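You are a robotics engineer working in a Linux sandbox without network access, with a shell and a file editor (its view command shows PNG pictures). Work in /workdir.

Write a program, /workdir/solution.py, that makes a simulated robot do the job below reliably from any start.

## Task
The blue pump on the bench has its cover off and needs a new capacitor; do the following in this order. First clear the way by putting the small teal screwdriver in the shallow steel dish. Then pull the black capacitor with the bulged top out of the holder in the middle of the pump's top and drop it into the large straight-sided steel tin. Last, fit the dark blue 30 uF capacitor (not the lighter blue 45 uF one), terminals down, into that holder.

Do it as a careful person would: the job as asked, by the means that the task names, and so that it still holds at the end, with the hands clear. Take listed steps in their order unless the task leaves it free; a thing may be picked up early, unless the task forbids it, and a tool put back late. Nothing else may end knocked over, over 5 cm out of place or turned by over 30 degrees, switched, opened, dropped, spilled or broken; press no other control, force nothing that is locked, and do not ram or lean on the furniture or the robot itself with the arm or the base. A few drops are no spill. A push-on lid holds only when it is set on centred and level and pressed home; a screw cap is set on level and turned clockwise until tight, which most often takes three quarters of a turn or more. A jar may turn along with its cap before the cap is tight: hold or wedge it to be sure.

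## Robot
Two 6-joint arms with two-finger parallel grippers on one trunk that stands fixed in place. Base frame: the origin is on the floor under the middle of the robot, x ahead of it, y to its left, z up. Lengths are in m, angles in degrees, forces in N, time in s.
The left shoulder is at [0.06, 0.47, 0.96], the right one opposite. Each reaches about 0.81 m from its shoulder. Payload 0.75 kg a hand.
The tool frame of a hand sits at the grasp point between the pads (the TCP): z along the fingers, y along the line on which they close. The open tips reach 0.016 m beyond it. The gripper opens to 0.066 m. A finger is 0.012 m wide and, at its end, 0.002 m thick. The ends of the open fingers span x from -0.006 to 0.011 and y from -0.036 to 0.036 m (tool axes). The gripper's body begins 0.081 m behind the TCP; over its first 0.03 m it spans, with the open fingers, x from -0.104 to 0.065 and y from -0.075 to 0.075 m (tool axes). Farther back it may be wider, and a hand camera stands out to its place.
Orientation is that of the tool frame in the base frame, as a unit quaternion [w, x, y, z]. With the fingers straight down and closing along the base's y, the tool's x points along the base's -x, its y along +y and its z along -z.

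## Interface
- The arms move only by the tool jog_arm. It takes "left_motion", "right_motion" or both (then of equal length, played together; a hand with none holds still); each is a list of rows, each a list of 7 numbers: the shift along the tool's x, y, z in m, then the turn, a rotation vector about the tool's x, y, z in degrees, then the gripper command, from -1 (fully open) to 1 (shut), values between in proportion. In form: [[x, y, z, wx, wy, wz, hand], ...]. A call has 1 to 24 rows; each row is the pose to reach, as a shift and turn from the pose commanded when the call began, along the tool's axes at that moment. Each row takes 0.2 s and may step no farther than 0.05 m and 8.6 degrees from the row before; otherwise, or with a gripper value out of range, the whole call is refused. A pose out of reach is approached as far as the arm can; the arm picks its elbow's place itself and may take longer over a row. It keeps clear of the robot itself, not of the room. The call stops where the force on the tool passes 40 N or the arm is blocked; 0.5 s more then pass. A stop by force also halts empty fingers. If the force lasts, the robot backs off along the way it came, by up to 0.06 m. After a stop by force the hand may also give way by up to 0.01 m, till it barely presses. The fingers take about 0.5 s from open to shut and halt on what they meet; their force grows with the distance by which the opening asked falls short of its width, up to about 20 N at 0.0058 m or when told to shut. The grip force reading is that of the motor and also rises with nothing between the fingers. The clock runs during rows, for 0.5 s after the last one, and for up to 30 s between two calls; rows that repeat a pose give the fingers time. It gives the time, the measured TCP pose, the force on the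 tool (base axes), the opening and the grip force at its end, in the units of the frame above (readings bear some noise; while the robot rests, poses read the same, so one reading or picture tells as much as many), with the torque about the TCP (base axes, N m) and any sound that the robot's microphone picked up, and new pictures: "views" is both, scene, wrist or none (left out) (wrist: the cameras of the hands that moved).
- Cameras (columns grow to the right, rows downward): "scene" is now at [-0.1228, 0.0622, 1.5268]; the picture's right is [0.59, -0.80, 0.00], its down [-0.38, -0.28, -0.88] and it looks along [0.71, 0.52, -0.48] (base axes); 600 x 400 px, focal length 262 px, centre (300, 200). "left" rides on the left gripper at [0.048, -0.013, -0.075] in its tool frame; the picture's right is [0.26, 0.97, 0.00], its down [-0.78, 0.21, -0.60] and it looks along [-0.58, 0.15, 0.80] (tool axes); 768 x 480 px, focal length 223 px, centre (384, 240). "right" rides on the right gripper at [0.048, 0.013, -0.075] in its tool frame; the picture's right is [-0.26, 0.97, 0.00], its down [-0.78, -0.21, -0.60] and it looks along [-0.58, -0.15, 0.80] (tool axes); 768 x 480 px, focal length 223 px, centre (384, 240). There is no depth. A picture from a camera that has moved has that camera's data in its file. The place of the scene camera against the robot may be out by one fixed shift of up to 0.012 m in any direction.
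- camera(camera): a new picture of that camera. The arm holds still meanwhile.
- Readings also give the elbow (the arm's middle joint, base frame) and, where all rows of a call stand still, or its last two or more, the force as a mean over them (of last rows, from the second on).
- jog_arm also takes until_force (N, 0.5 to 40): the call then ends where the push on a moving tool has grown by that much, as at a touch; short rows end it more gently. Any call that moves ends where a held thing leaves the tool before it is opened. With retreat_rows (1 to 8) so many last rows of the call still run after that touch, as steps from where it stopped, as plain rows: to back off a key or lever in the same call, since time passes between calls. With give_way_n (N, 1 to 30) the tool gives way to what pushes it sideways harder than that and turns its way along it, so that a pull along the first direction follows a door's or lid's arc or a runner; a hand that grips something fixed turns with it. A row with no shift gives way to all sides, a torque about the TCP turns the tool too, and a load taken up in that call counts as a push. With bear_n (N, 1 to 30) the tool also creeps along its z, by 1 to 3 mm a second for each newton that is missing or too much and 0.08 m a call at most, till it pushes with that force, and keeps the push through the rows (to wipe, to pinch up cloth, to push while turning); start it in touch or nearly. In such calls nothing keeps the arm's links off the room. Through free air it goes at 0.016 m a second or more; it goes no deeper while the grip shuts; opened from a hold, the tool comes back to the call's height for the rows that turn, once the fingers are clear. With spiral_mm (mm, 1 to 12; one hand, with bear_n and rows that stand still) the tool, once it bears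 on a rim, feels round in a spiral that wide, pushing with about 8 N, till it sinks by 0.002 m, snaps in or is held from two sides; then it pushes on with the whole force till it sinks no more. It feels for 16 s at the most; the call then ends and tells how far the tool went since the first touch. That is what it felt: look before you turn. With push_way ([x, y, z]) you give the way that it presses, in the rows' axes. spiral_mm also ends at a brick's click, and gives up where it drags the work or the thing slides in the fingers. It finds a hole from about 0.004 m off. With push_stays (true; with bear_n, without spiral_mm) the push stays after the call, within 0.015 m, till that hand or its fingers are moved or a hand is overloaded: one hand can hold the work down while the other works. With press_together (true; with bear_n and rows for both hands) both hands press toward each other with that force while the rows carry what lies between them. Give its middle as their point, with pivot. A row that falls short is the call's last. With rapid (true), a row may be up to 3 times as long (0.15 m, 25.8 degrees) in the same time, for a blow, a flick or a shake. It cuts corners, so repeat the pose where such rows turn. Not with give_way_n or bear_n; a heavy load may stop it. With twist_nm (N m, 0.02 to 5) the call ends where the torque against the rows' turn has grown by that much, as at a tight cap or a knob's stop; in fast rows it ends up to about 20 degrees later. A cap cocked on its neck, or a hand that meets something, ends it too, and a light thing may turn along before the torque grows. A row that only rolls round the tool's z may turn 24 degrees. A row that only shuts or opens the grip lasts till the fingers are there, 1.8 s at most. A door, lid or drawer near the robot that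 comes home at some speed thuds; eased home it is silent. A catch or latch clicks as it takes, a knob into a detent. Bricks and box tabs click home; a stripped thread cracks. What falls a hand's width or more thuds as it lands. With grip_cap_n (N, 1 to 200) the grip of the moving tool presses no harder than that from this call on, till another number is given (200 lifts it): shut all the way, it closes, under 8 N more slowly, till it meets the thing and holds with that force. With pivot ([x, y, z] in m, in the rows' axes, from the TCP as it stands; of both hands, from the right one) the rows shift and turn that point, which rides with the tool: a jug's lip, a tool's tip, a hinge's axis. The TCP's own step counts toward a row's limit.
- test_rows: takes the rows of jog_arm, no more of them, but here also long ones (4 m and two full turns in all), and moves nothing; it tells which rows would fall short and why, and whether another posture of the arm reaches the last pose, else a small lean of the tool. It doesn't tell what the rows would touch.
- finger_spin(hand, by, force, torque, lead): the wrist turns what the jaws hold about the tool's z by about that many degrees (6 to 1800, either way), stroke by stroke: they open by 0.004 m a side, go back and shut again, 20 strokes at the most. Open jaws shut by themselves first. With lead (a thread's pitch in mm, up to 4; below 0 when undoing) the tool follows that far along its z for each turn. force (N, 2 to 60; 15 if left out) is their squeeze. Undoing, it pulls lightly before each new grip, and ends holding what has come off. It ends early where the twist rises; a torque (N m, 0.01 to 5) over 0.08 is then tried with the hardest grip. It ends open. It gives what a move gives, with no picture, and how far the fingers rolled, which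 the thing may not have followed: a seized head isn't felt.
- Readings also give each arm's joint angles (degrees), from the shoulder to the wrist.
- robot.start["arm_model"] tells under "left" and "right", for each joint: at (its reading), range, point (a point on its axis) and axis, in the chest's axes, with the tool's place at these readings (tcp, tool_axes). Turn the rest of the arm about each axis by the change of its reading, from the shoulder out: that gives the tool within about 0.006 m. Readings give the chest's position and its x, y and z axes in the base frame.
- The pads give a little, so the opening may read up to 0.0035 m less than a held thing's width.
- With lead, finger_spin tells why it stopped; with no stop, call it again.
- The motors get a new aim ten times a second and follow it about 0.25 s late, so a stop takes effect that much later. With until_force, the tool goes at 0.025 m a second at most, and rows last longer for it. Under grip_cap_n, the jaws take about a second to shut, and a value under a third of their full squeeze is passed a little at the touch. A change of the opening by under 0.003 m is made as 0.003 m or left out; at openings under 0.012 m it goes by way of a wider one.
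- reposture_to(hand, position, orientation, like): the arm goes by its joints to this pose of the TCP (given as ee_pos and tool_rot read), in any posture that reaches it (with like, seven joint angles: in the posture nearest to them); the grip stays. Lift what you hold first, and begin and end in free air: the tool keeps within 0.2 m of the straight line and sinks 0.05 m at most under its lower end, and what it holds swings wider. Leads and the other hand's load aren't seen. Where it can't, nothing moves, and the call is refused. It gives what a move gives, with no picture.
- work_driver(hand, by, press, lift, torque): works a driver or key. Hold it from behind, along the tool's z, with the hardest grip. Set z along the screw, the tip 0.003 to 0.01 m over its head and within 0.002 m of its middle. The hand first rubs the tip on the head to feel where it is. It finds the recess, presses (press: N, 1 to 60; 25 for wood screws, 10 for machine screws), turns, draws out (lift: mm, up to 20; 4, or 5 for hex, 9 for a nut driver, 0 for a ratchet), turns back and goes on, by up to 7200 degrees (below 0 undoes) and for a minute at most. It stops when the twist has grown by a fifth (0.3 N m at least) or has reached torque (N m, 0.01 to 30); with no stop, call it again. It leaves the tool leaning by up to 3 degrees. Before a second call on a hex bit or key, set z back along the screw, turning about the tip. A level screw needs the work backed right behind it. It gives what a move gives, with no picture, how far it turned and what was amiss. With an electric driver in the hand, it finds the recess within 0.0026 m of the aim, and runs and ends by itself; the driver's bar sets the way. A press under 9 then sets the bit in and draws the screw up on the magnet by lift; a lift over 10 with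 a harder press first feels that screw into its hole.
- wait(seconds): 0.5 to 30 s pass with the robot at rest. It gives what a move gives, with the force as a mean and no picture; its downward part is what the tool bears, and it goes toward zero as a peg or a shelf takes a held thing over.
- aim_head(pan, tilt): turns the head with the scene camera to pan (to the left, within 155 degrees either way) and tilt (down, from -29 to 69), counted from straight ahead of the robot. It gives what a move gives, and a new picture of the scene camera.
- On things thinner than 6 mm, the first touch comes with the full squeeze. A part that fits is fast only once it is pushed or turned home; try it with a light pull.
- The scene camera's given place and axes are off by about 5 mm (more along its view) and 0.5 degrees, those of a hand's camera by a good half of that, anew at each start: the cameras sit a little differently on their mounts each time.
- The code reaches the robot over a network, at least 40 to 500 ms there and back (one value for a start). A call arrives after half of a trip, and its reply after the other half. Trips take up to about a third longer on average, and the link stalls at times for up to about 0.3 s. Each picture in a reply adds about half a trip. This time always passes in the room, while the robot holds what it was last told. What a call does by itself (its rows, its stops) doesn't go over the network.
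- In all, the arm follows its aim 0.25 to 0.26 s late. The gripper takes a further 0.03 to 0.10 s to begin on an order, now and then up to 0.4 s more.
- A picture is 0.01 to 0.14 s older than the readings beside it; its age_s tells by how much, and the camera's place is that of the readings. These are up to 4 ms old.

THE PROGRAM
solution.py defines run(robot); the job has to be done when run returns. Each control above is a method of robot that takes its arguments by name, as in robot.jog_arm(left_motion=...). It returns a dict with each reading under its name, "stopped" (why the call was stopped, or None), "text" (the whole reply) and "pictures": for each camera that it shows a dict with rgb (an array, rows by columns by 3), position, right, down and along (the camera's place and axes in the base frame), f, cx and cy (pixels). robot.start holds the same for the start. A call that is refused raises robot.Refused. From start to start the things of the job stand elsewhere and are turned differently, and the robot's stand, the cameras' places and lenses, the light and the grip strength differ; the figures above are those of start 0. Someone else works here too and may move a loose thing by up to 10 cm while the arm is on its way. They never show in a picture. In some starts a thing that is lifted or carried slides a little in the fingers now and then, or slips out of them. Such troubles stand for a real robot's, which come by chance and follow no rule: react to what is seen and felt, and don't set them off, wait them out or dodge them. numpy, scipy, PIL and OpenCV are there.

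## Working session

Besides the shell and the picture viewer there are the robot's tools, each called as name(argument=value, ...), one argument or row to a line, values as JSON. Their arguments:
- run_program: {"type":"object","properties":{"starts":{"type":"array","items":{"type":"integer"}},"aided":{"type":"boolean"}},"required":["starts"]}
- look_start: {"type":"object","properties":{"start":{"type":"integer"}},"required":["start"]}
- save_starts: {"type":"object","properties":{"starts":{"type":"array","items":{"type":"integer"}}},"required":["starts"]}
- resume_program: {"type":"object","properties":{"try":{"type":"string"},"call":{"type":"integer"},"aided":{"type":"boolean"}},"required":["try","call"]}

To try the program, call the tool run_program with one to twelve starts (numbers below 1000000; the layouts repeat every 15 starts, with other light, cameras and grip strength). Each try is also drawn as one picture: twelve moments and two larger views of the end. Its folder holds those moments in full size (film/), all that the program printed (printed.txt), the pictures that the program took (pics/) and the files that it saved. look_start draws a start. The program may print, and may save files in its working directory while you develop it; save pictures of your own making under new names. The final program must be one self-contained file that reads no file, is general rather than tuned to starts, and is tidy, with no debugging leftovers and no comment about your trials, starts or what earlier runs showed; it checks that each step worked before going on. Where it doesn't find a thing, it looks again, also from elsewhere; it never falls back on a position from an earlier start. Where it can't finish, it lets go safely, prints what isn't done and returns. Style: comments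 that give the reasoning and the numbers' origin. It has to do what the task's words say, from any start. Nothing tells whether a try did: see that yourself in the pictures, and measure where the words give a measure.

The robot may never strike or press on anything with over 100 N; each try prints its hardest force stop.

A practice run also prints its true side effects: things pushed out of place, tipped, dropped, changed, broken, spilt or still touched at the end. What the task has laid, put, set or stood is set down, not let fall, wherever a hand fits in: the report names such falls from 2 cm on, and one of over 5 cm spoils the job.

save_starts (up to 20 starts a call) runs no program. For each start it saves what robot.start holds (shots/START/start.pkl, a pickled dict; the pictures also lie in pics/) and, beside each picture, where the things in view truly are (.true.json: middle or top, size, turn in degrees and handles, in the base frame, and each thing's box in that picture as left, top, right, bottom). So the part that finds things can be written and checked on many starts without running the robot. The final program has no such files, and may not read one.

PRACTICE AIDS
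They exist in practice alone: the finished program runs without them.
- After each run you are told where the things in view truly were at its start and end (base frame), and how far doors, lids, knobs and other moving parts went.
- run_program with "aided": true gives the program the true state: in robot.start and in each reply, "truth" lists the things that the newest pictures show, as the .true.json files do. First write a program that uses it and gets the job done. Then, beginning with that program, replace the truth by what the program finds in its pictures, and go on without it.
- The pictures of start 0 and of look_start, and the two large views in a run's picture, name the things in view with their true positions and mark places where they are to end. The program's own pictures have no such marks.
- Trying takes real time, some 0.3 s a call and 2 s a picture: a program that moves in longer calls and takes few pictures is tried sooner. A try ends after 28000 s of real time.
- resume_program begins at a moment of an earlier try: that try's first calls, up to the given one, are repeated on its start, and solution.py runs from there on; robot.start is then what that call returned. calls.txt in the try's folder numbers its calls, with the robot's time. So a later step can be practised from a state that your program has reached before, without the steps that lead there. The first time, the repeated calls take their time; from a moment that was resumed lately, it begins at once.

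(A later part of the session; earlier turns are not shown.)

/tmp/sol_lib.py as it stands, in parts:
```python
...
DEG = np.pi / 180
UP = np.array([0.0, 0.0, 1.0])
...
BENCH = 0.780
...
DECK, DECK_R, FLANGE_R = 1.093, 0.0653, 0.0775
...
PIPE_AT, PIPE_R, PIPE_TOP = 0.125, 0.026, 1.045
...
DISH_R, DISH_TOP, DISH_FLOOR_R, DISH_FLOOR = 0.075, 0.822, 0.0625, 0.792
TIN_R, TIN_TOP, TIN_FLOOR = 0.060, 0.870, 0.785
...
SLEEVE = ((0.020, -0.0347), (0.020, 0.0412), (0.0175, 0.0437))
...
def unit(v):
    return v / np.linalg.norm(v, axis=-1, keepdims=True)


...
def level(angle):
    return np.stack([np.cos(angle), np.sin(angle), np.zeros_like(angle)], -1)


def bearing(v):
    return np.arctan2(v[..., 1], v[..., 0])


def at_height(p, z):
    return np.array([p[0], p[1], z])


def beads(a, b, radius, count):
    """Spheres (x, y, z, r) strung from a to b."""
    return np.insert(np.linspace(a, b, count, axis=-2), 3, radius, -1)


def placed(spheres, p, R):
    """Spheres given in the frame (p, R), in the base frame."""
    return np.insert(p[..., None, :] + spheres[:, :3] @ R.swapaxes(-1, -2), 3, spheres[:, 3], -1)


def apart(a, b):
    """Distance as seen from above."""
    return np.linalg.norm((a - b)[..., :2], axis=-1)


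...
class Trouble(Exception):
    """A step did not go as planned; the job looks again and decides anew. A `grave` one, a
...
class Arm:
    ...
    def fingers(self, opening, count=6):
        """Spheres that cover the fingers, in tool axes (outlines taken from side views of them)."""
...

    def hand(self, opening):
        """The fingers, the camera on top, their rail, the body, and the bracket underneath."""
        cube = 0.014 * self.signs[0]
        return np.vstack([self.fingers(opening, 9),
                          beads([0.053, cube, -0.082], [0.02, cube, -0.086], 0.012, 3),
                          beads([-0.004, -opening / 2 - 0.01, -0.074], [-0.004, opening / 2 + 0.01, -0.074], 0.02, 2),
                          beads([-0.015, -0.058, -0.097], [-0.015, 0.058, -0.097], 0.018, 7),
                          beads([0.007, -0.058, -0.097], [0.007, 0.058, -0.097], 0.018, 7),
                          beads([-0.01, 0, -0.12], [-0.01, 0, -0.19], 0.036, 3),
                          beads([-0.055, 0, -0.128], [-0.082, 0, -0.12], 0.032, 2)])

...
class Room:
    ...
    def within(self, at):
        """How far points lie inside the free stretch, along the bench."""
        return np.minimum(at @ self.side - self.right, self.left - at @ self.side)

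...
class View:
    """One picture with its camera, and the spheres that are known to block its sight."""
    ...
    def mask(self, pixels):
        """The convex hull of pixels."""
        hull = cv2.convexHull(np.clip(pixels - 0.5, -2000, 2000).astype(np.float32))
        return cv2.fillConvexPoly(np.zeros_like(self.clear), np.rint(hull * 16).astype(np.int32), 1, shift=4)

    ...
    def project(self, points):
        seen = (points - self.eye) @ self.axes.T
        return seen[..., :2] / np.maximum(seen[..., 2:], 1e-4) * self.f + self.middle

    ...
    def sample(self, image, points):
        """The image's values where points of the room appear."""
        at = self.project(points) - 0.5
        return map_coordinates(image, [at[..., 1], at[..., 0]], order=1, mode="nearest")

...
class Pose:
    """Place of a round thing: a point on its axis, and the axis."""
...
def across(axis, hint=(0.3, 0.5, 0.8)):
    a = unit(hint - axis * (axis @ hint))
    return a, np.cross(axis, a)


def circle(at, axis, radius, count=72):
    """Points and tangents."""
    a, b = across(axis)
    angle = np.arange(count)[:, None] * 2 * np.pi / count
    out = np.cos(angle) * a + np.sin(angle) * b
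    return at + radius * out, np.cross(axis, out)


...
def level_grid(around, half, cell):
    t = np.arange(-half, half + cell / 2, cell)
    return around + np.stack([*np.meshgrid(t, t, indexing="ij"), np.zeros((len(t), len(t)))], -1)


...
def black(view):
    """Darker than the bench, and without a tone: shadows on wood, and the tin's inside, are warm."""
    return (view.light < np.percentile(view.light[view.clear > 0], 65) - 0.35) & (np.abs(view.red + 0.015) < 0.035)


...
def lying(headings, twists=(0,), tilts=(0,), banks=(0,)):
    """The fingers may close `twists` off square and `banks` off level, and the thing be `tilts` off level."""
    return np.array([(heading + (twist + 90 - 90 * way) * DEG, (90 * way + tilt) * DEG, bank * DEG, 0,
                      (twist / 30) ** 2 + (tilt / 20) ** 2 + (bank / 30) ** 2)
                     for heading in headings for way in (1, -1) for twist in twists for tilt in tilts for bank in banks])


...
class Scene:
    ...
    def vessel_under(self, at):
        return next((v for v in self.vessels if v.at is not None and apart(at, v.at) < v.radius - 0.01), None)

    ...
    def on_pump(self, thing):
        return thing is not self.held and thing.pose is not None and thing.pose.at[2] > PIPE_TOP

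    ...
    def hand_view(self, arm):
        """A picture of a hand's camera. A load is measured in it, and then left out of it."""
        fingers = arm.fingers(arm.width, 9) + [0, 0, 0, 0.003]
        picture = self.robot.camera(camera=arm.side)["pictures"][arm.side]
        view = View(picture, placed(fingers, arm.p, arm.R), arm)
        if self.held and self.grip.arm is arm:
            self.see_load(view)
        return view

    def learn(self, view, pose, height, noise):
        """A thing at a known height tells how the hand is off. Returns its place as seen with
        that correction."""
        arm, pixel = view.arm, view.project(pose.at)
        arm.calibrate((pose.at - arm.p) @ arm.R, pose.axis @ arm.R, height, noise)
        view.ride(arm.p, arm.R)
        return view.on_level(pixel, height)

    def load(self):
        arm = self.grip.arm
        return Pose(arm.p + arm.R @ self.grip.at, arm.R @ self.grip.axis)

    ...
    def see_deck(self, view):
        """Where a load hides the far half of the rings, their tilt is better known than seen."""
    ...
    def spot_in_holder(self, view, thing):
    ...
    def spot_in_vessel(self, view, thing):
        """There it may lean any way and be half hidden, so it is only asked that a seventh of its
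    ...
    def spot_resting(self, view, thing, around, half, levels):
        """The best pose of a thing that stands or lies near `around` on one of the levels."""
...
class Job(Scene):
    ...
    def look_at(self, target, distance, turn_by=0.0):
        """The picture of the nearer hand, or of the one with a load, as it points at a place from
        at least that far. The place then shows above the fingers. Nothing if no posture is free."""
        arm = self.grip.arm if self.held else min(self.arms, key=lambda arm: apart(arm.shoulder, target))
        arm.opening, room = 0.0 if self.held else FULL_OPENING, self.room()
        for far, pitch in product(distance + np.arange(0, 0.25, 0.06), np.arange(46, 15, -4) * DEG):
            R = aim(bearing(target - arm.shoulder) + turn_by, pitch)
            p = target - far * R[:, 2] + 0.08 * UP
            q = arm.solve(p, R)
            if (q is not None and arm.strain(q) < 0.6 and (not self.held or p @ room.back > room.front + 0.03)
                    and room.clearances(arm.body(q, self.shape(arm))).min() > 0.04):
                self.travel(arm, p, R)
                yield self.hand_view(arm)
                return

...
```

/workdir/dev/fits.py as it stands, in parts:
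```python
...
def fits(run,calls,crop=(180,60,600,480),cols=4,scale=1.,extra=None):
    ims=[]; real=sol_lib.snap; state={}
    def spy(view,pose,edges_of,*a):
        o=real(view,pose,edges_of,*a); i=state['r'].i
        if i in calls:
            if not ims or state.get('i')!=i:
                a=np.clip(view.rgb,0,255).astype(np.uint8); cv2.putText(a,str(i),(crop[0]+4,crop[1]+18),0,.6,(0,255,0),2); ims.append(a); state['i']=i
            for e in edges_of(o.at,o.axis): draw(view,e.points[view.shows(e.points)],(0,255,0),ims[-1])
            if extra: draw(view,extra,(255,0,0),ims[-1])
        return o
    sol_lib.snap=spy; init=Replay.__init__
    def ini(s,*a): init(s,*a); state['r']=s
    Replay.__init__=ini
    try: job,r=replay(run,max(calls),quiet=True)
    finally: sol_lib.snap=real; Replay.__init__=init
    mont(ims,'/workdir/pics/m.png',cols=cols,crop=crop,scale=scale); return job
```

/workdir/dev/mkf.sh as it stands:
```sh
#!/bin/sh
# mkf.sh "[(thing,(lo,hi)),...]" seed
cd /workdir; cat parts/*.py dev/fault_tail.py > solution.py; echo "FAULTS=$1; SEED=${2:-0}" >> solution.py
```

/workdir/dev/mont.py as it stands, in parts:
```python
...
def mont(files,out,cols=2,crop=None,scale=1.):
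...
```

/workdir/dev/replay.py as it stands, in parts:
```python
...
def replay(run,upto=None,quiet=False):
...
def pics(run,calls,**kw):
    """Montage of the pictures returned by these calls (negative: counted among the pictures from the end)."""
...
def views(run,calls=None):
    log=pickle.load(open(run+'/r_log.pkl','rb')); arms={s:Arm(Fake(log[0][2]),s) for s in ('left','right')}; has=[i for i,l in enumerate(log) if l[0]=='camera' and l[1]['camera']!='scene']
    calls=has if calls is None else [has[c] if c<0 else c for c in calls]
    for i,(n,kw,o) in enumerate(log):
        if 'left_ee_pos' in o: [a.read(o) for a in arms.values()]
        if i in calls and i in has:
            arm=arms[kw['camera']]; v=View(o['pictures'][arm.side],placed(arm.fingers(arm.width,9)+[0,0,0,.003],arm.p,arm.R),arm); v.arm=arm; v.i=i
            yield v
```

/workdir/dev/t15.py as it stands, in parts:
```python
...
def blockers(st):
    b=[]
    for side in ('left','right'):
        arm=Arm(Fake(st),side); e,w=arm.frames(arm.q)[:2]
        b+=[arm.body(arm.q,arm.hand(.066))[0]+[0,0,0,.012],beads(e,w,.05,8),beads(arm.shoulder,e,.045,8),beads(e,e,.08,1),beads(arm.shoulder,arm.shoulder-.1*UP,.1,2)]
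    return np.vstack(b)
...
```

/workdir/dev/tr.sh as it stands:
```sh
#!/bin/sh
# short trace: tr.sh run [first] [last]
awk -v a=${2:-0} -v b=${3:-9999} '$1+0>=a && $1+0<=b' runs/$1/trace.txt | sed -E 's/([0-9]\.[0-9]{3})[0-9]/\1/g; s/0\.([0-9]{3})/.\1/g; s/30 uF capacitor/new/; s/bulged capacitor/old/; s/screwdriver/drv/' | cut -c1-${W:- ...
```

```bash
cd /workdir && for r in 7 6; do echo == $r; W=170 dev/tr.sh 024_start$r | awk '/FAULT/{f=1} f' | grep -v " deck " | head -34; done
```

```text
== 7
46 trouble the left arm was stopped: FAULT
53 holder old 0.62 [-.003 -.004 -.023] [-.002 .000 1.000]
53 in vessel old 0.00
53 old ((0.59 [.505 .487 .800] [.866 .500 .000]) (0.48 [.439 .863 .800] [.961 -.275 .000]) (0.32 [.500 .502 .820] [.000 .000 1.000]))
53 old 3 (0.68 [.529 .499 .811] [-.009 -.009 .999])
53 plan 1.85 1.07 0.78 left 44.00 0.00  True [.612 .418 .785] 0.03 48.00
56 in vessel old 0.01
56 old ((0.67 [.513 .476 .800] [.866 .500 .000]) (0.68 [.507 .471 .820] [.000 .000 1.000]) (0.64 [.523 .485 .800] [.978 .207 .000]))
56 old 3 (0.78 [.520 .485 .798] [.735 .677 -.010])
56 plan 5.39 4.30 1.09 left 20.00 0.00  True [.612 .418 .785] 0.03 72.00
59 in vessel old 0.01
59 old ((0.68 [.456 .565 .812] [-.500 .866 .000]) (0.61 [.451 .565 .812] [-.438 .898 .000]) (0.54 [.506 .482 .800] [.438 .898 .000]))
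59 old 2 (0.66 [.511 .466 .784] [.733 .679 -.022])
61 in vessel old 0.18
61 trouble the old has moved
62 plan 1.09 0.85 0.24 left 36.00 0.00  True [.384 .783 1.049] 0.00 72.00
64 new ((0.97 [.565 .690 .821] [.000 .000 1.000]) (0.81 [.566 .692 .821] [.000 .000 1.000]) (0.81 [.569 .709 .800] [.139 .990 .000]))
64 new 20 (0.94 [.565 .690 .822] [-.001 .010 .999])
64 plan 1.11 0.88 0.23 left 40.00 0.00  True [.384 .783 1.049] 0.00 72.00
67 new ((0.97 [.565 .689 .821] [.000 .000 1.000]) (0.75 [.565 .691 .821] [.000 .000 1.000]) (0.73 [.570 .705 .800] [.241 .970 .000]))
67 new 27 (0.94 [.565 .688 .822] [-.001 .013 .999])
69 new ((0.96 [.565 .689 .821] [.000 .000 1.000]) (0.75 [.567 .694 .821] [.000 .000 1.000]) (0.66 [.573 .706 .800] [.309 .951 .000]))
69 new 22 (0.95 [.566 .689 .822] [-.002 .013 .999])
75 load 0.90 [-.022 -.001 .019] [.778 -.006 -.627]
75 slid -0.83
75 plan 0.42 None 0.42 left 38.84 0.00  True [.384 .783 1.049] 0.00 72.29
76 trouble the left arm was stopped: FAULT
79 new ((0.84 [.535 .762 .800] [.559 .829 .000]) (0.63 [.511 .739 .821] [.000 .000 1.000]) (0.48 [.544 .773 .800] [.669 .743 .000]))
79 plan 1.75 1.47 0.28 left 36.00 0.00  True [.384 .783 1.049] 0.00 72.00
81 new ((0.94 [.497 .745 .800] [.500 .866 .000]) (0.49 [.507 .727 .821] [.000 .000 1.000]) (0.37 [.510 .745 .800] [.309 .951 .000]))
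81 new 12 (0.88 [.498 .749 .797] [.483 .875 .000])
81 plan 12.95 6.17 2.23 left -4.00 1.20 tight False [.574 .563 .780] 0.00 180.00
84 new ((0.91 [.504 .749 .800] [.500 .866 .000]) (0.88 [.505 .751 .800] [.438 .898 .000]) (0.48 [.527 .746 .821] [.000 .000 1.000]))
84 new 20 (0.96 [.505 .752 .798] [.470 .882 -.020])
== 6
53 trouble the left arm was stopped: FAULT
61 holder old 0.35 [-.004 .001 .049] [.011 -.010 .999]
61 in vessel old 0.00
61 old ((0.81 [.284 .399 .800] [-.309 .951 .000]) (0.36 [.669 .201 .800] [-.500 .866 .000]) (0.40 [.249 .398 .800] [.866 .500 .000]))
61 old 0 None
66 holder old 0.36 [-.003 .003 .049] [-.002 -.020 .999]
66 in vessel old 0.00
66 old ((0.86 [.576 .374 .800] [-.927 .374 .000]) (0.82 [.301 .416 .800] [.000 1.000 .000]) (0.67 [.569 .371 .800] [.978 -.207 .000]))
66 old 0 None
71 holder old 0.61 [-.004 .000 -.024] [-.001 .000 1.000]
71 in vessel old 0.00
71 old ((0.53 [.667 .230 .800] [-.438 .898 .000]) (0.30 [.763 -.081 .800] [-.866 .500 .000]) (0.15 [.539 .229 1.133] [.000 .000 1.000]))
71 old 8 (0.65 [.665 .216 .809] [-.437 .899 .001])
71 trouble no way is found to move the old
75 holder old 0.34 [-.004 .001 .050] [.010 -.016 .999]
75 in vessel old 0.00
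75 old ((0.79 [.282 .394 .800] [-.139 .990 .000]) (0.41 [.251 .397 .800] [.990 .139 .000]) (0.29 [.757 -.079 .800] [-.669 .743 .000]))
75 old 0 None
80 holder old 0.35 [-.003 .003 .050] [.001 -.020 .999]
80 in vessel old 0.00
80 old ((0.82 [.577 .374 .800] [-.898 .438 .000]) (0.80 [.297 .424 .800] [-.309 .951 .000]) (0.65 [.569 .371 .800] [.961 -.275 .000]))
80 old 0 None
85 holder old 0.56 [-.004 .000 -.024] [-.002 .000 1.000]
85 in vessel old 0.00
85 old ((0.42 [.667 .232 .800] [-.241 .970 .000]) (0.25 [.764 -.082 .800] [-.951 .309 .000]) (0.18 [.278 .339 .800] [.139 .990 .000]))
85 old 0 None
85 trouble the search did not find the old
89 holder old 0.22 [.003 -.000 .038] [.000 -.001 1.000]
89 in vessel old 0.00
89 old ((0.77 [.280 .395 .800] [-.139 .990 .000]) (0.41 [.248 .398 .800] [.951 .309 .000]) (0.30 [.755 -.080 .800] [-.559 .829 .000]))
89 old 0 None
94 holder old 0.35 [-.003 .003 .051] [-.000 -.021 .999]
94 in vessel old 0.00
94 old ((0.83 [.576 .374 .800] [-.898 .438 .000]) (0.79 [.294 .423 .800] [-.275 .961 .000]) (0.75 [.273 -.283 .800] [-.951 .309 .000]))
```

```bash
cd /workdir && cat > dev/t42.py <<'EOF'
from dev.replay import *
import sys
ims=[]
for spec in sys.argv[1:]:
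    run,calls=spec.split(':'); calls=list(map(int,calls.split(',')))
    for v in views('runs/'+run):
        if v.i in calls:
            m=black(v)&(v.clear>0); a=np.clip(v.rgb,0,255).astype(np.uint8); b=a.copy(); b[m]=(255,0,255); b[v.clear==0]//=3
            cv2.putText(a,str(v.i),(4,18),0,.6,(0,255,0),2); ims+=[a,b]
mont(ims,'/workdir/pics/m.png',cols=2,scale=.9)
EOF
python3 -m dev.t42 024_start7:53,61 024_start6:61,71
```

```text
(no output)
```

View /workdir/pics/m.png

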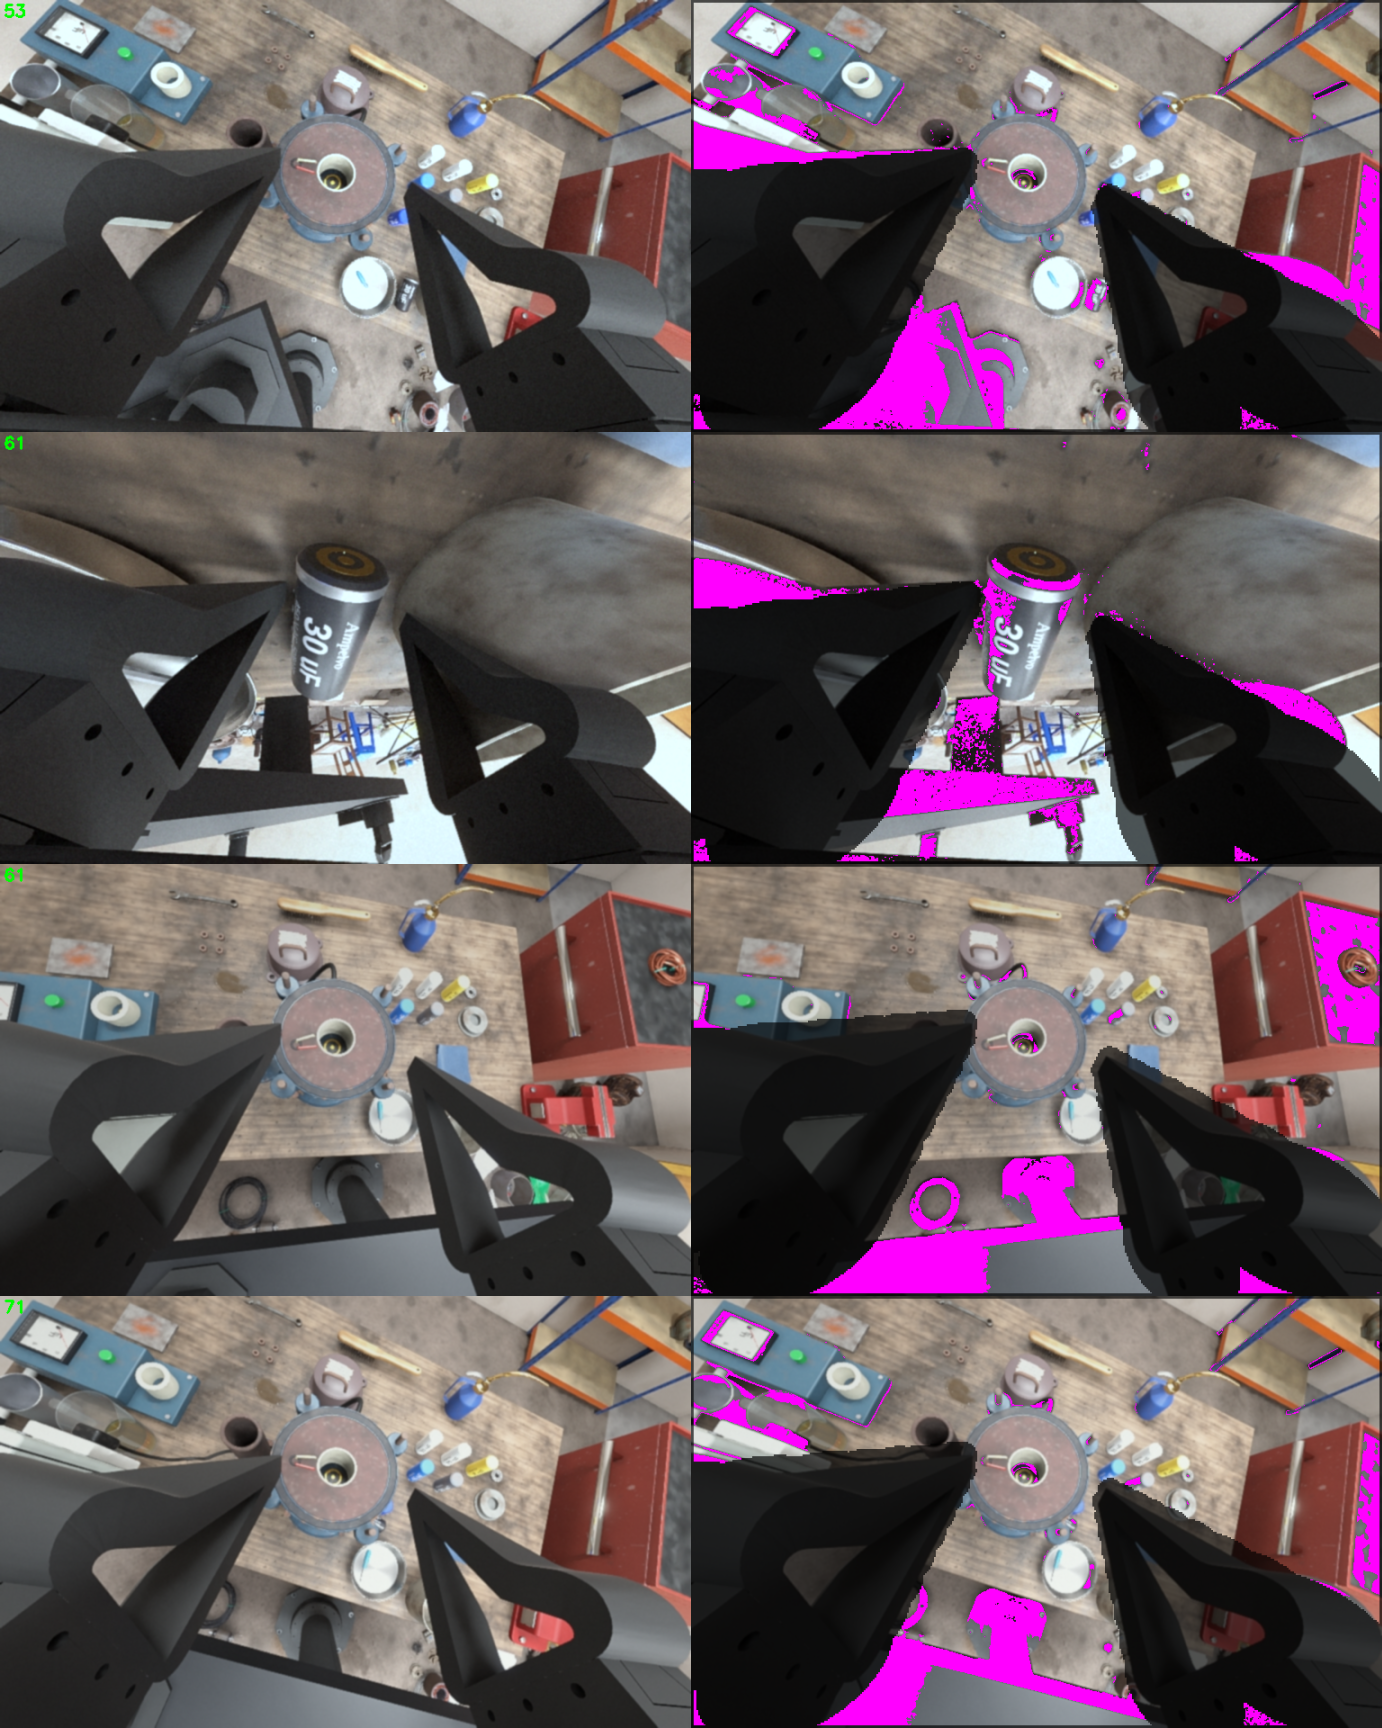

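```bash
cd /workdir && W=150 dev/tr.sh 024_start9 | awk '/FAULT/{f++} f>1' | grep -v " deck " | head -24;  W=150 dev/tr.sh 024_start7 84 | grep -E "plan|load|new [0-9]" | head -20; python3 -c "
from dev.replay import *
log=pickle.load(open('runs/024_start9/r_log.pkl','rb')); print([i for i,l in enumerate(log) if l[2].get('pictures')][-14:])
log=pickle.load(open('runs/024_start7/r_log.pkl','rb')); print([i for i,l in enumerate(log) if l[2].get('pictures') and i>76])"
```

```text
87 trouble the left arm was stopped: FAULT
89 plan 1.39 1.03 0.36 left 44.00 0.00  True [.517 .256 1.049] 0.00 -54.00
91 new ((0.95 [.615 -.011 .800] [.990 -.139 .000]) (0.78 [.597 -.004 .821] [.000 .000 1.000]) (0.71 [.624 -.013 .800] [.990 -.139 .000]))
91 new 23 (0.81 [.617 -.011 .798] [.989 -.146 .003])
91 plan 11.13 3.82 1.56 left -44.00 0.00  False [.342 .217 .780] 0.00 -90.00
94 new ((0.93 [.615 -.010 .800] [.990 -.139 .000]) (0.84 [.620 -.012 .800] [.990 -.139 .000]) (0.59 [.597 .005 .821] [.000 .000 1.000]))
94 new 14 (0.87 [.616 -.011 .800] [.989 -.144 .010])
96 new ((0.96 [.618 -.011 .800] [.990 -.139 .000]) (0.88 [.618 -.012 .800] [.997 -.069 .000]) (0.39 [.590 .013 .821] [.000 .000 1.000]))
96 new 9 (0.79 [.616 -.010 .800] [.989 -.144 .010])
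102 load 0.68 [.019 .001 .016] [.728 -.107 .677]
102 slid 0.16
102 plan 9.19 None 3.12 left -42.93 0.00  False [.342 .247 .780] 0.00 -96.14
108 load 0.87 [.022 .003 .019] [.721 -.033 .691]
108 trouble the spot on the bench is not free
109 plan 9.43 None 3.18 left -43.81 0.00  False [.312 .367 .780] 0.00 88.06
113 load 0.89 [.023 .003 .019] [.700 -.016 .713]
113 trouble the spot on the bench is not free
114 trouble no way is found to move the new
115 trouble no way is found to move the new
116 trouble no way is found to move the new
117 trouble no way is found to move the new
118 trouble no way is found to move the new
118 trouble no way is found to move the new
118 trouble no way is found to move the new
84 new 20 (0.96 [.505 .752 .798] [.470 .882 -.020])
87 new 22 (0.94 [.505 .752 .799] [.469 .882 -.020])
96 load 0.63 [-.025 .004 .000] [.994 -.077 .069]
96 plan 6.74 None 1.87 left -3.99 0.00  False [.574 .563 .780] 0.00 175.58
99 load 0.62 [-.026 .003 .000] [.994 -.080 .074]
101 load 0.58 [-.025 .003 .001] [.994 -.080 .073]
108 new 21 (1.00 [.564 .556 .802] [.998 .048 .013])
108 plan 7.91 5.30 2.61 left 16.00 0.00  True [.384 .783 1.049] 0.00 -6.00
112 new 23 (0.84 [.570 .557 .798] [.998 .046 -.000])
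112 plan 8.80 6.18 2.62 left 16.00 0.00  True [.384 .783 1.049] 0.00 96.00
116 new 13 (0.73 [.565 .559 .793] [.999 .025 -.018])
120 new 9 (0.75 [.575 .559 .802] [.997 -.061 -.033])
127 load 0.61 [-.025 .002 .012] [.954 -.077 -.287]
127 plan 2.45 None 2.45 left 16.76 0.00  True [.384 .783 1.049] 0.00 109.34
134 load 0.62 [-.026 .004 .001] [.953 -.082 -.289]
134 plan 2.95 None 2.95 left 16.89 0.00  True [.376 .778 1.049] 0.00 115.43
136 load 0.65 [-.025 .003 .000] [.951 -.077 -.297]
138 load 0.66 [-.025 .004 -.000] [.951 -.079 -.297]
142 load 0.65 [-.025 .004 -.000] [.950 -.080 -.299]
143 load 0.64 [-.025 .004 .000] [.952 -.082 -.294]
[61, 65, 67, 74, 76, 78, 80, 86, 91, 94, 96, 102, 108, 113]
[79, 81, 84, 87, 96, 99, 101, 108, 112, 116, 120, 127, 134, 136, 138, 142, 143, 145, 147, 149, 151, 153, 158]
```

```bash
cd /workdir && python3 -c "
from dev.replay import *
pics('runs/024_start9',[91,96,108,113],cols=4,crop=(184,60,584,400),scale=1)
" && cp pics/m.png pics/m1.png && python3 -c "
from dev.replay import *
pics('runs/024_start7',[79,81,87,96,108,120,127,158],cols=4,crop=(184,60,584,400),scale=1)
a=cv2.imread('pics/m.png');b=cv2.imread('pics/m1.png');cv2.imwrite('pics/m.png',np.vstack([b,a]))"
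```

```text
(no output)
```

View /workdir/pics/m.png

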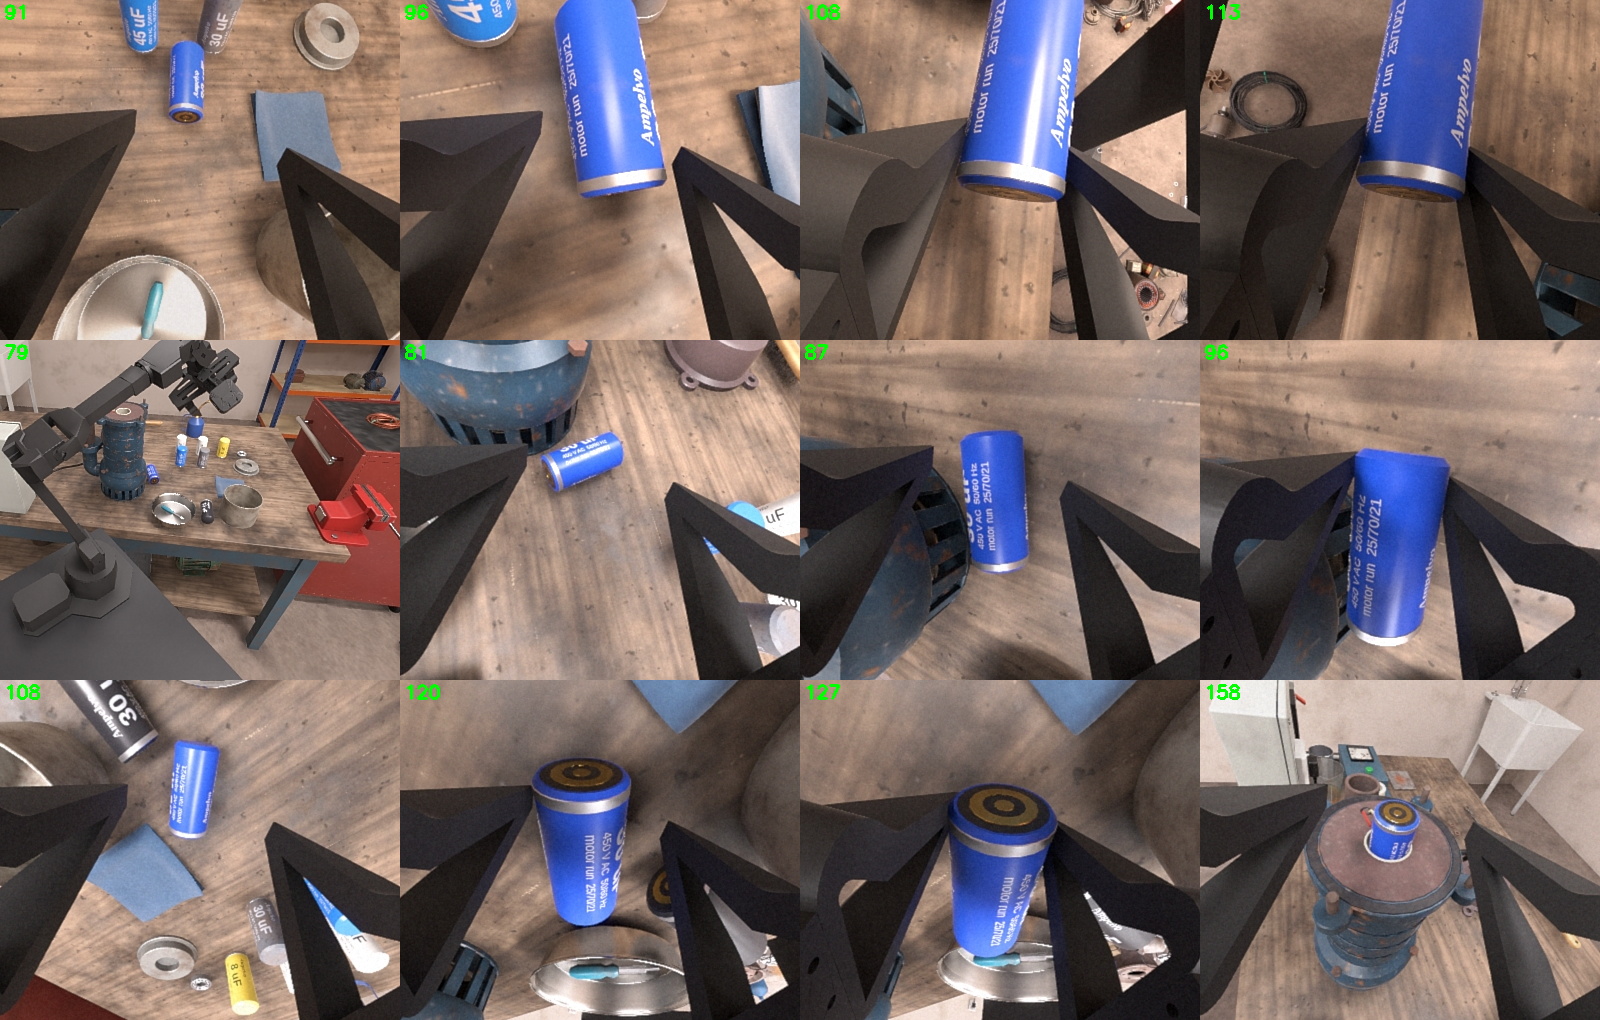

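```bash
cd /workdir && cat > /tmp/e2.py <<'EOF'
from dev.ed import sub
sub('70','''np.arange(46, 15, -4) * DEG):''','''np.r_[46:15:-4, 50:91:5] * DEG):''')
sub('70','''        fingers = arm.fingers(arm.width, 9) + [0, 0, 0, 0.003]
        picture = self.robot.camera(camera=arm.side)["pictures"][arm.side]
        view = View(picture, placed(fingers, arm.p, arm.R), arm)
''','''        view = View(self.robot.camera(camera=arm.side)["pictures"][arm.side], arm.blockers(), arm)
''')
sub('20','''    def hand(self, opening):''','''    def blockers(self):
        """The fingers and their knuckles, as far as they block the hand's own camera."""
        knuckles = [beads([0.014, y * (self.width / 2 + 0.016), -0.038], [0.016, y * (self.width / 2 + 0.022), -0.075], 0.01, 5)
                    for y in (1, -1)]
        return placed(np.vstack([self.fingers(self.width, 9), *knuckles]) + [0, 0, 0, 0.003], self.p, self.R)

    def hand(self, opening):''')
sub('dev/replay.py','placed(arm.fingers(arm.width,9)+[0,0,0,.003],arm.p,arm.R)','arm.blockers()')
EOF
PYTHONPATH=. python3 /tmp/e2.py; cat > dev/t43.py <<'EOF'
from dev.replay import *
ims=[]
for run,calls in (('024_start7',[53,87,96,158]),('022_start14',[14,9])):
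    for v in views('runs/'+run,calls):
        a=np.clip(v.rgb*1.8,0,255).astype(np.uint8); cv2.drawContours(a,cv2.findContours(1-v.clear,cv2.RETR_LIST,1)[0],-1,(0,255,0),1); ims.append(a)
mont(ims,'/workdir/pics/m.png',cols=3,scale=.66)
EOF
python3 -m dev.t43
```

```text
(no output)
```

View /workdir/pics/m.png

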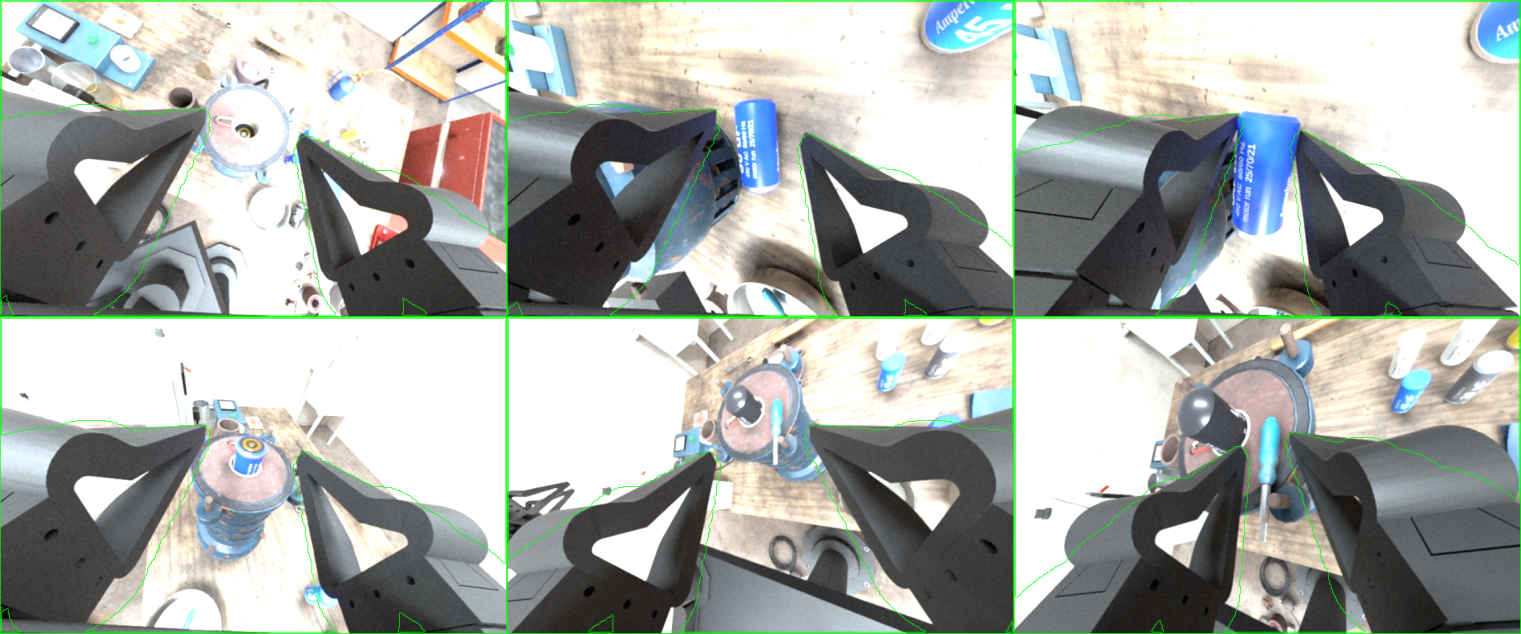

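```bash
cd /workdir && cat > /tmp/e2.py <<'EOF'
from dev.ed import sub
sub('20','''        knuckles = [beads([0.014, y * (self.width / 2 + 0.016), -0.038], [0.016, y * (self.width / 2 + 0.022), -0.075], 0.01, 5)
                    for y in (1, -1)]
''','''        knuckles = [beads([x, y * (self.width / 2 + 0.013), z], [x + 0.002, y * (self.width / 2 + 0.033), z - 0.004], 0.009, 3)
                    for y in (1, -1) for x, z in ((0.017, -0.042), (0.018, -0.056), (0.002, -0.068), (-0.014, -0.068))]
''')
EOF
PYTHONPATH=. python3 /tmp/e2.py; python3 -m dev.t43
```

```text
(no output)
```

View /workdir/pics/m.png

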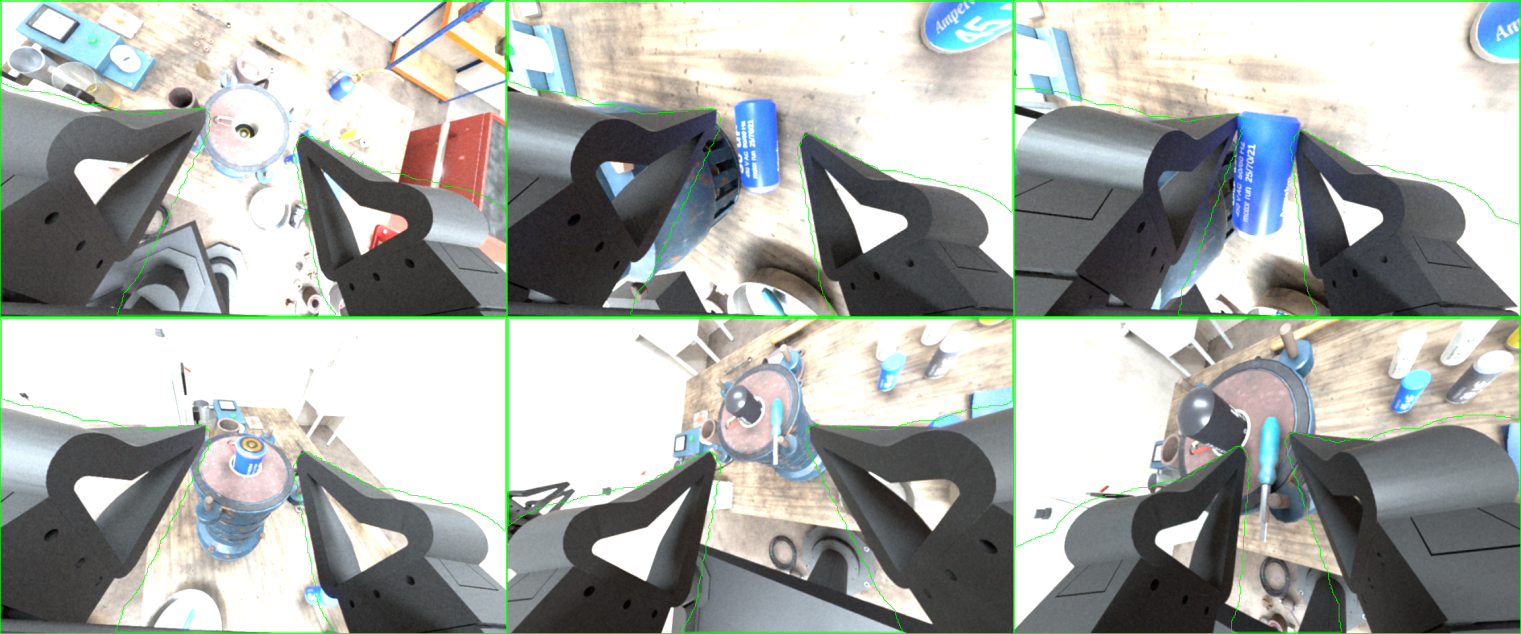

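```bash
cd /workdir && cat > /tmp/e2.py <<'EOF'
from dev.ed import sub
sub('20','''((0.017, -0.042), (0.018, -0.056), (0.002, -0.068), (-0.014, -0.068))]''','''((0.017, -0.042), (0.018, -0.056))]''')
sub('70','''    def see_vessel(self, view, vessel):
        """It is first sought where it was, as the fingers may half hide it. It may have been
        moved by 0.1 m. True fits meet 0.6 or more of the rings, false ones under 0.3."""
''','''    def spot_vessel(self, view, vessel):
        """It is first sought where it was, as the fingers may half hide it. It may have been
        moved by 0.1 m. True fits meet 0.6 or more of the rings, false ones under 0.3."""
''')
sub('70','''                vessel.at = self.learn(view, fine, vessel.top, (9, 0.004, 4 * DEG))
                return
        vessel.doubts.append(vessel.at)
        vessel.at = None
        raise Trouble(f"the {vessel.name} is not where it was")
''','''                vessel.at = self.learn(view, fine, vessel.top, (9, 0.004, 4 * DEG))
                return True
        return False

    def see_vessel(self, view, vessel):
        if not self.spot_vessel(view, vessel):
            vessel.doubts.append(vessel.at)
            vessel.at = None
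            raise Trouble(f"the {vessel.name} is not where it was")
''')
sub('70','''        side's worth of its colour shows in the vessel's mouth."""
        vessel = thing.vessel
''','''        side's worth of its colour shows in the vessel's mouth, seen from 35 degrees above or more."""
        vessel = thing.vessel
        if vessel.at is None or 0.7 * apart(view.eye, vessel.at) > view.eye[2] - vessel.top or not self.spot_vessel(view, vessel):
            return None
''')
sub('70','''        pose = None
        if with_pump and not thing.blade:
            pose = self.spot_in_holder(view, thing)
        if not pose and thing.vessel and thing.vessel.at is not None and apart(around, thing.vessel.at) < half:
            pose = self.spot_in_vessel(view, thing)
        levels = [DISH_FLOOR, TIN_FLOOR, BENCH] + ([DECK] if with_pump else [])
        return pose or self.spot_resting(view, thing, around, half, levels)
''','''        if with_pump:
            pose = (not thing.blade and self.spot_in_holder(view, thing)) or self.spot_resting(view, thing, around, half, [DECK])
            if pose:
                return pose
        view = copy(view)
        pipe = self.deck + level((self.yaw or 0.0) + np.pi / 2) * PIPE_AT
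        for at, radius, top in ((self.deck, FLANGE_R, DECK), (pipe, PIPE_R, PIPE_TOP)):
            view.cover(np.vstack([circle(at_height(at, z), UP, radius)[0] for z in (BENCH + 0.06, top)]))
        return (thing.vessel and self.spot_in_vessel(view, thing)
                or self.spot_resting(view, thing, around, half, [DISH_FLOOR, TIN_FLOOR, BENCH]))
''')
sub('00','from dataclasses','from copy import copy\nfrom dataclasses')
sub('40','''    def ride(self, p, R):''','''    def cover(self, points):
        """Leave out all that lies behind the hull of points."""
        points = points[(points - self.eye) @ self.axes[2] > 0.01]
        if len(points):
            self.clear = self.clear & (1 - self.mask(self.project(points)))

    def ride(self, p, R):''')
sub('50','''    view.clear = view.clear & (1 - view.mask(view.project(np.maximum(points, [-np.inf, -np.inf, floor]))))
''','''    view.cover(np.maximum(points, [-np.inf, -np.inf, floor]))
''')
sub('70','''        view, with_pump = self.hand_view(arm), self.on_pump(thing)
        if with_pump:
            self.see_deck(view)
        elif self.vessel_under(thing.pose.at):
            self.see_vessel(view, self.vessel_under(thing.pose.at))
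''','''        view, with_pump, vessel = self.hand_view(arm), self.on_pump(thing), self.vessel_under(thing.pose.at)
        if with_pump:
            self.see_deck(view)
        elif vessel:
            self.see_vessel(view, vessel)
''')
sub('70','''(not view.arm or room.within(pose.at) > 0)''','''(not view.arm or room.on_bench(pose.at))''')
sub('30','''    def from_posts(self, at):''','''    def on_bench(self, at, margin=0.0):
        return self.within(at) > margin and at @ self.back > self.front - 0.04 + margin

    def from_posts(self, at):''')
sub('30','''        unknown = np.maximum(np.minimum(beside, self.depth - at @ self.back), z - 1.08)
''','''        unknown = np.minimum(np.maximum(beside, z - 1.08), np.maximum(self.depth - at @ self.back, z - 0.96))
''')
sub('30','''    free; elsewhere the arm stays above the tallest thing there, the 1.07 m switch box.
''','''    free; elsewhere the arm stays above the tallest things there, 1.07 m at the sides and 0.95 m behind.
''')
sub('50','''def blade_way(view, pose):''','''def top_way(view, pose):
    """The 30 uF capacitor's pose with the axis turned to its top. That face is blue, the one with
    the terminals is black and brass. Seen from the side, the terminals' end has a silver band
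    where the other shows the warm wood."""
    (radius, low), _, (_, high) = SLEEVE
    middle, half = pose.at + (low + high) / 2 * pose.axis, (high - low) / 2
    near = pose.axis * np.sign((view.eye - middle) @ pose.axis)
    sight = unit(view.eye - middle - half * near)
    if sight @ near > 0.2:
        top_near = np.median(view.sample(view.blue, circle(middle + half * near, near, 0.007)[0])) > 0.05
    else:
        beyond = (half + np.linspace(0.002, 0.006, 5))[:, None] * near
        side = middle + radius * across(near, sight)[0]
        top_near = view.sample(view.red, side + beyond).mean() > view.sample(view.red, side - beyond).mean()
    axis = near if top_near else -near
    return Pose(middle - (low + high) / 2 * axis, axis, pose.fit)


def blade_way(view, pose):''')
sub('70','''            return Pose(pose.at, blade_way(view, pose))
''','''            return Pose(pose.at, blade_way(view, pose))
        if thing is self.new and pose.lies:
            pose = top_way(view, pose)
''')
sub('70','''            if seen.fit > 0.45:
                pose, self.grip''','''            if seen.fit > 0.45:
                seen = top_way(view, seen) if thing is self.new and thing.pose.lies else seen
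                pose, self.grip''')
sub('70','''lying([bearing(pose.axis)], (0, -10, 10, -20, 20), (0, -10, 10), (0, -15, 15, -30, 30))''','''lying([bearing(pose.axis)], (0, -10, 10, -20, 20), banks=(0, -15, 15, -30, 30))''')
sub('70','''        lie between the pump's middle and the vessels' front, where there is sure to be bench."""
        room = self.room()
        axes = list(level(np.arange(4) * 90 * DEG)) * thing.pose.lies + [UP] * (not thing.blade)
        for at in level_grid(at_height(self.deck - 0.1 * room.side, BENCH), 0.24, 0.03).reshape(-1, 3):
            if (room.front + 0.04 < at @ room.back < self.deck @ room.back and room.within(at) > 0.08
                    and room.from_posts(at + 0.02 * UP) > 0.06 and all(apart(at, other) > 0.06 for other in self.taken)):
''','''        lie among the job's things, where there is sure to be bench."""
        room = self.room(without=thing)
        axes = list(level(np.arange(8) * 45 * DEG)) * thing.pose.lies + [UP] * (not thing.blade)
        for at in level_grid(at_height(self.deck - 0.15 * room.side, BENCH), 0.36, 0.03).reshape(-1, 3):
            if (room.on_bench(at, 0.085) and at @ room.back < self.deck @ room.back + 0.04
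                    and room.from_posts(at + 0.02 * UP) > 0.06 and all(apart(at, other) > 0.05 for other in self.taken)):
''')
sub('70','''front, max((large + small) @ back) + 0.07)''','''front, max((large + small + [self.deck + 0.05 * back]) @ back) + 0.07)''')
EOF
PYTHONPATH=. python3 /tmp/e2.py; V=1 timeout 550 python3 -m dev.mc nb 6 9 0 1
```

```text
9 uv [  85 -321] hd 4 gap 114 r hold -0.016  pitch 61 3.3+3.8 relay 7s
9 uv [-77 -98] hd 117 gap 4 NONE 15s
9 uv [  37 -233] hd -61 gap 83 l hold -0.018  pitch 68 3.2+1.3 relay 9s
9 uv [-121   13] hd -106 gap 6 l hold 0.026  pitch 58 3.7+0.7  17s
9 uv [-152  133] hd -80 gap 73 l hold 0.026  pitch 62 4.0+0.7  19s
9 uv [-165  -57] hd 5 gap 41 l hold -0.020  pitch 90 2.1+1.2 relay 20s
0 uv [ -41 -147] hd 149 gap 22 l hold -0.021  pitch 73 3.9+1.3 relay 23s
0 uv [-122   62] hd -11 gap 3 l hold -0.019  pitch 85 2.4+1.9 relay 25s
0 uv [-143   41] hd 58 gap 31 l hold 0.026  pitch 61 6.1+1.0  22s
0 uv [-176   70] hd -156 gap 61 l hold 0.026  pitch 61 3.7+1.0  18s
0 uv [  63 -140] hd 85 gap 22 l hold -0.019  pitch 74 3.0+1.6 relay 22s
0 uv [-198  -45] hd -126 gap 74 l hold -0.020  pitch 90 2.0+1.9 relay 20s
1 uv [  51 -245] hd 79 gap 101 r hold 0.030  pitch 75 3.5+1.4 relay 13s
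1 uv [  31 -284] hd -91 gap 87 r hold 0.027  pitch 74 2.7+3.1  14s
1 uv [-181   54] hd 119 gap 61 l hold 0.026  pitch 58 3.9+0.6  9s
1 uv [ -10 -191] hd -141 gap 19 r hold -0.025  pitch 58 3.0+1.2 relay 8s
1 uv [  -4 -163] hd 81 gap 28 r hold -0.016  pitch 65 2.9+1.3 relay 13s
1 uv [ -37 -292] hd -56 gap 21 r hold 0.027  pitch 74 3.1+3.1  14s
1 of 18
```

```bash
cd /workdir && sh dev/mkf.sh "[(1,(0.2,0.5)),(2,(0.05,0.4))]" 0
```

```text
(no output)
```

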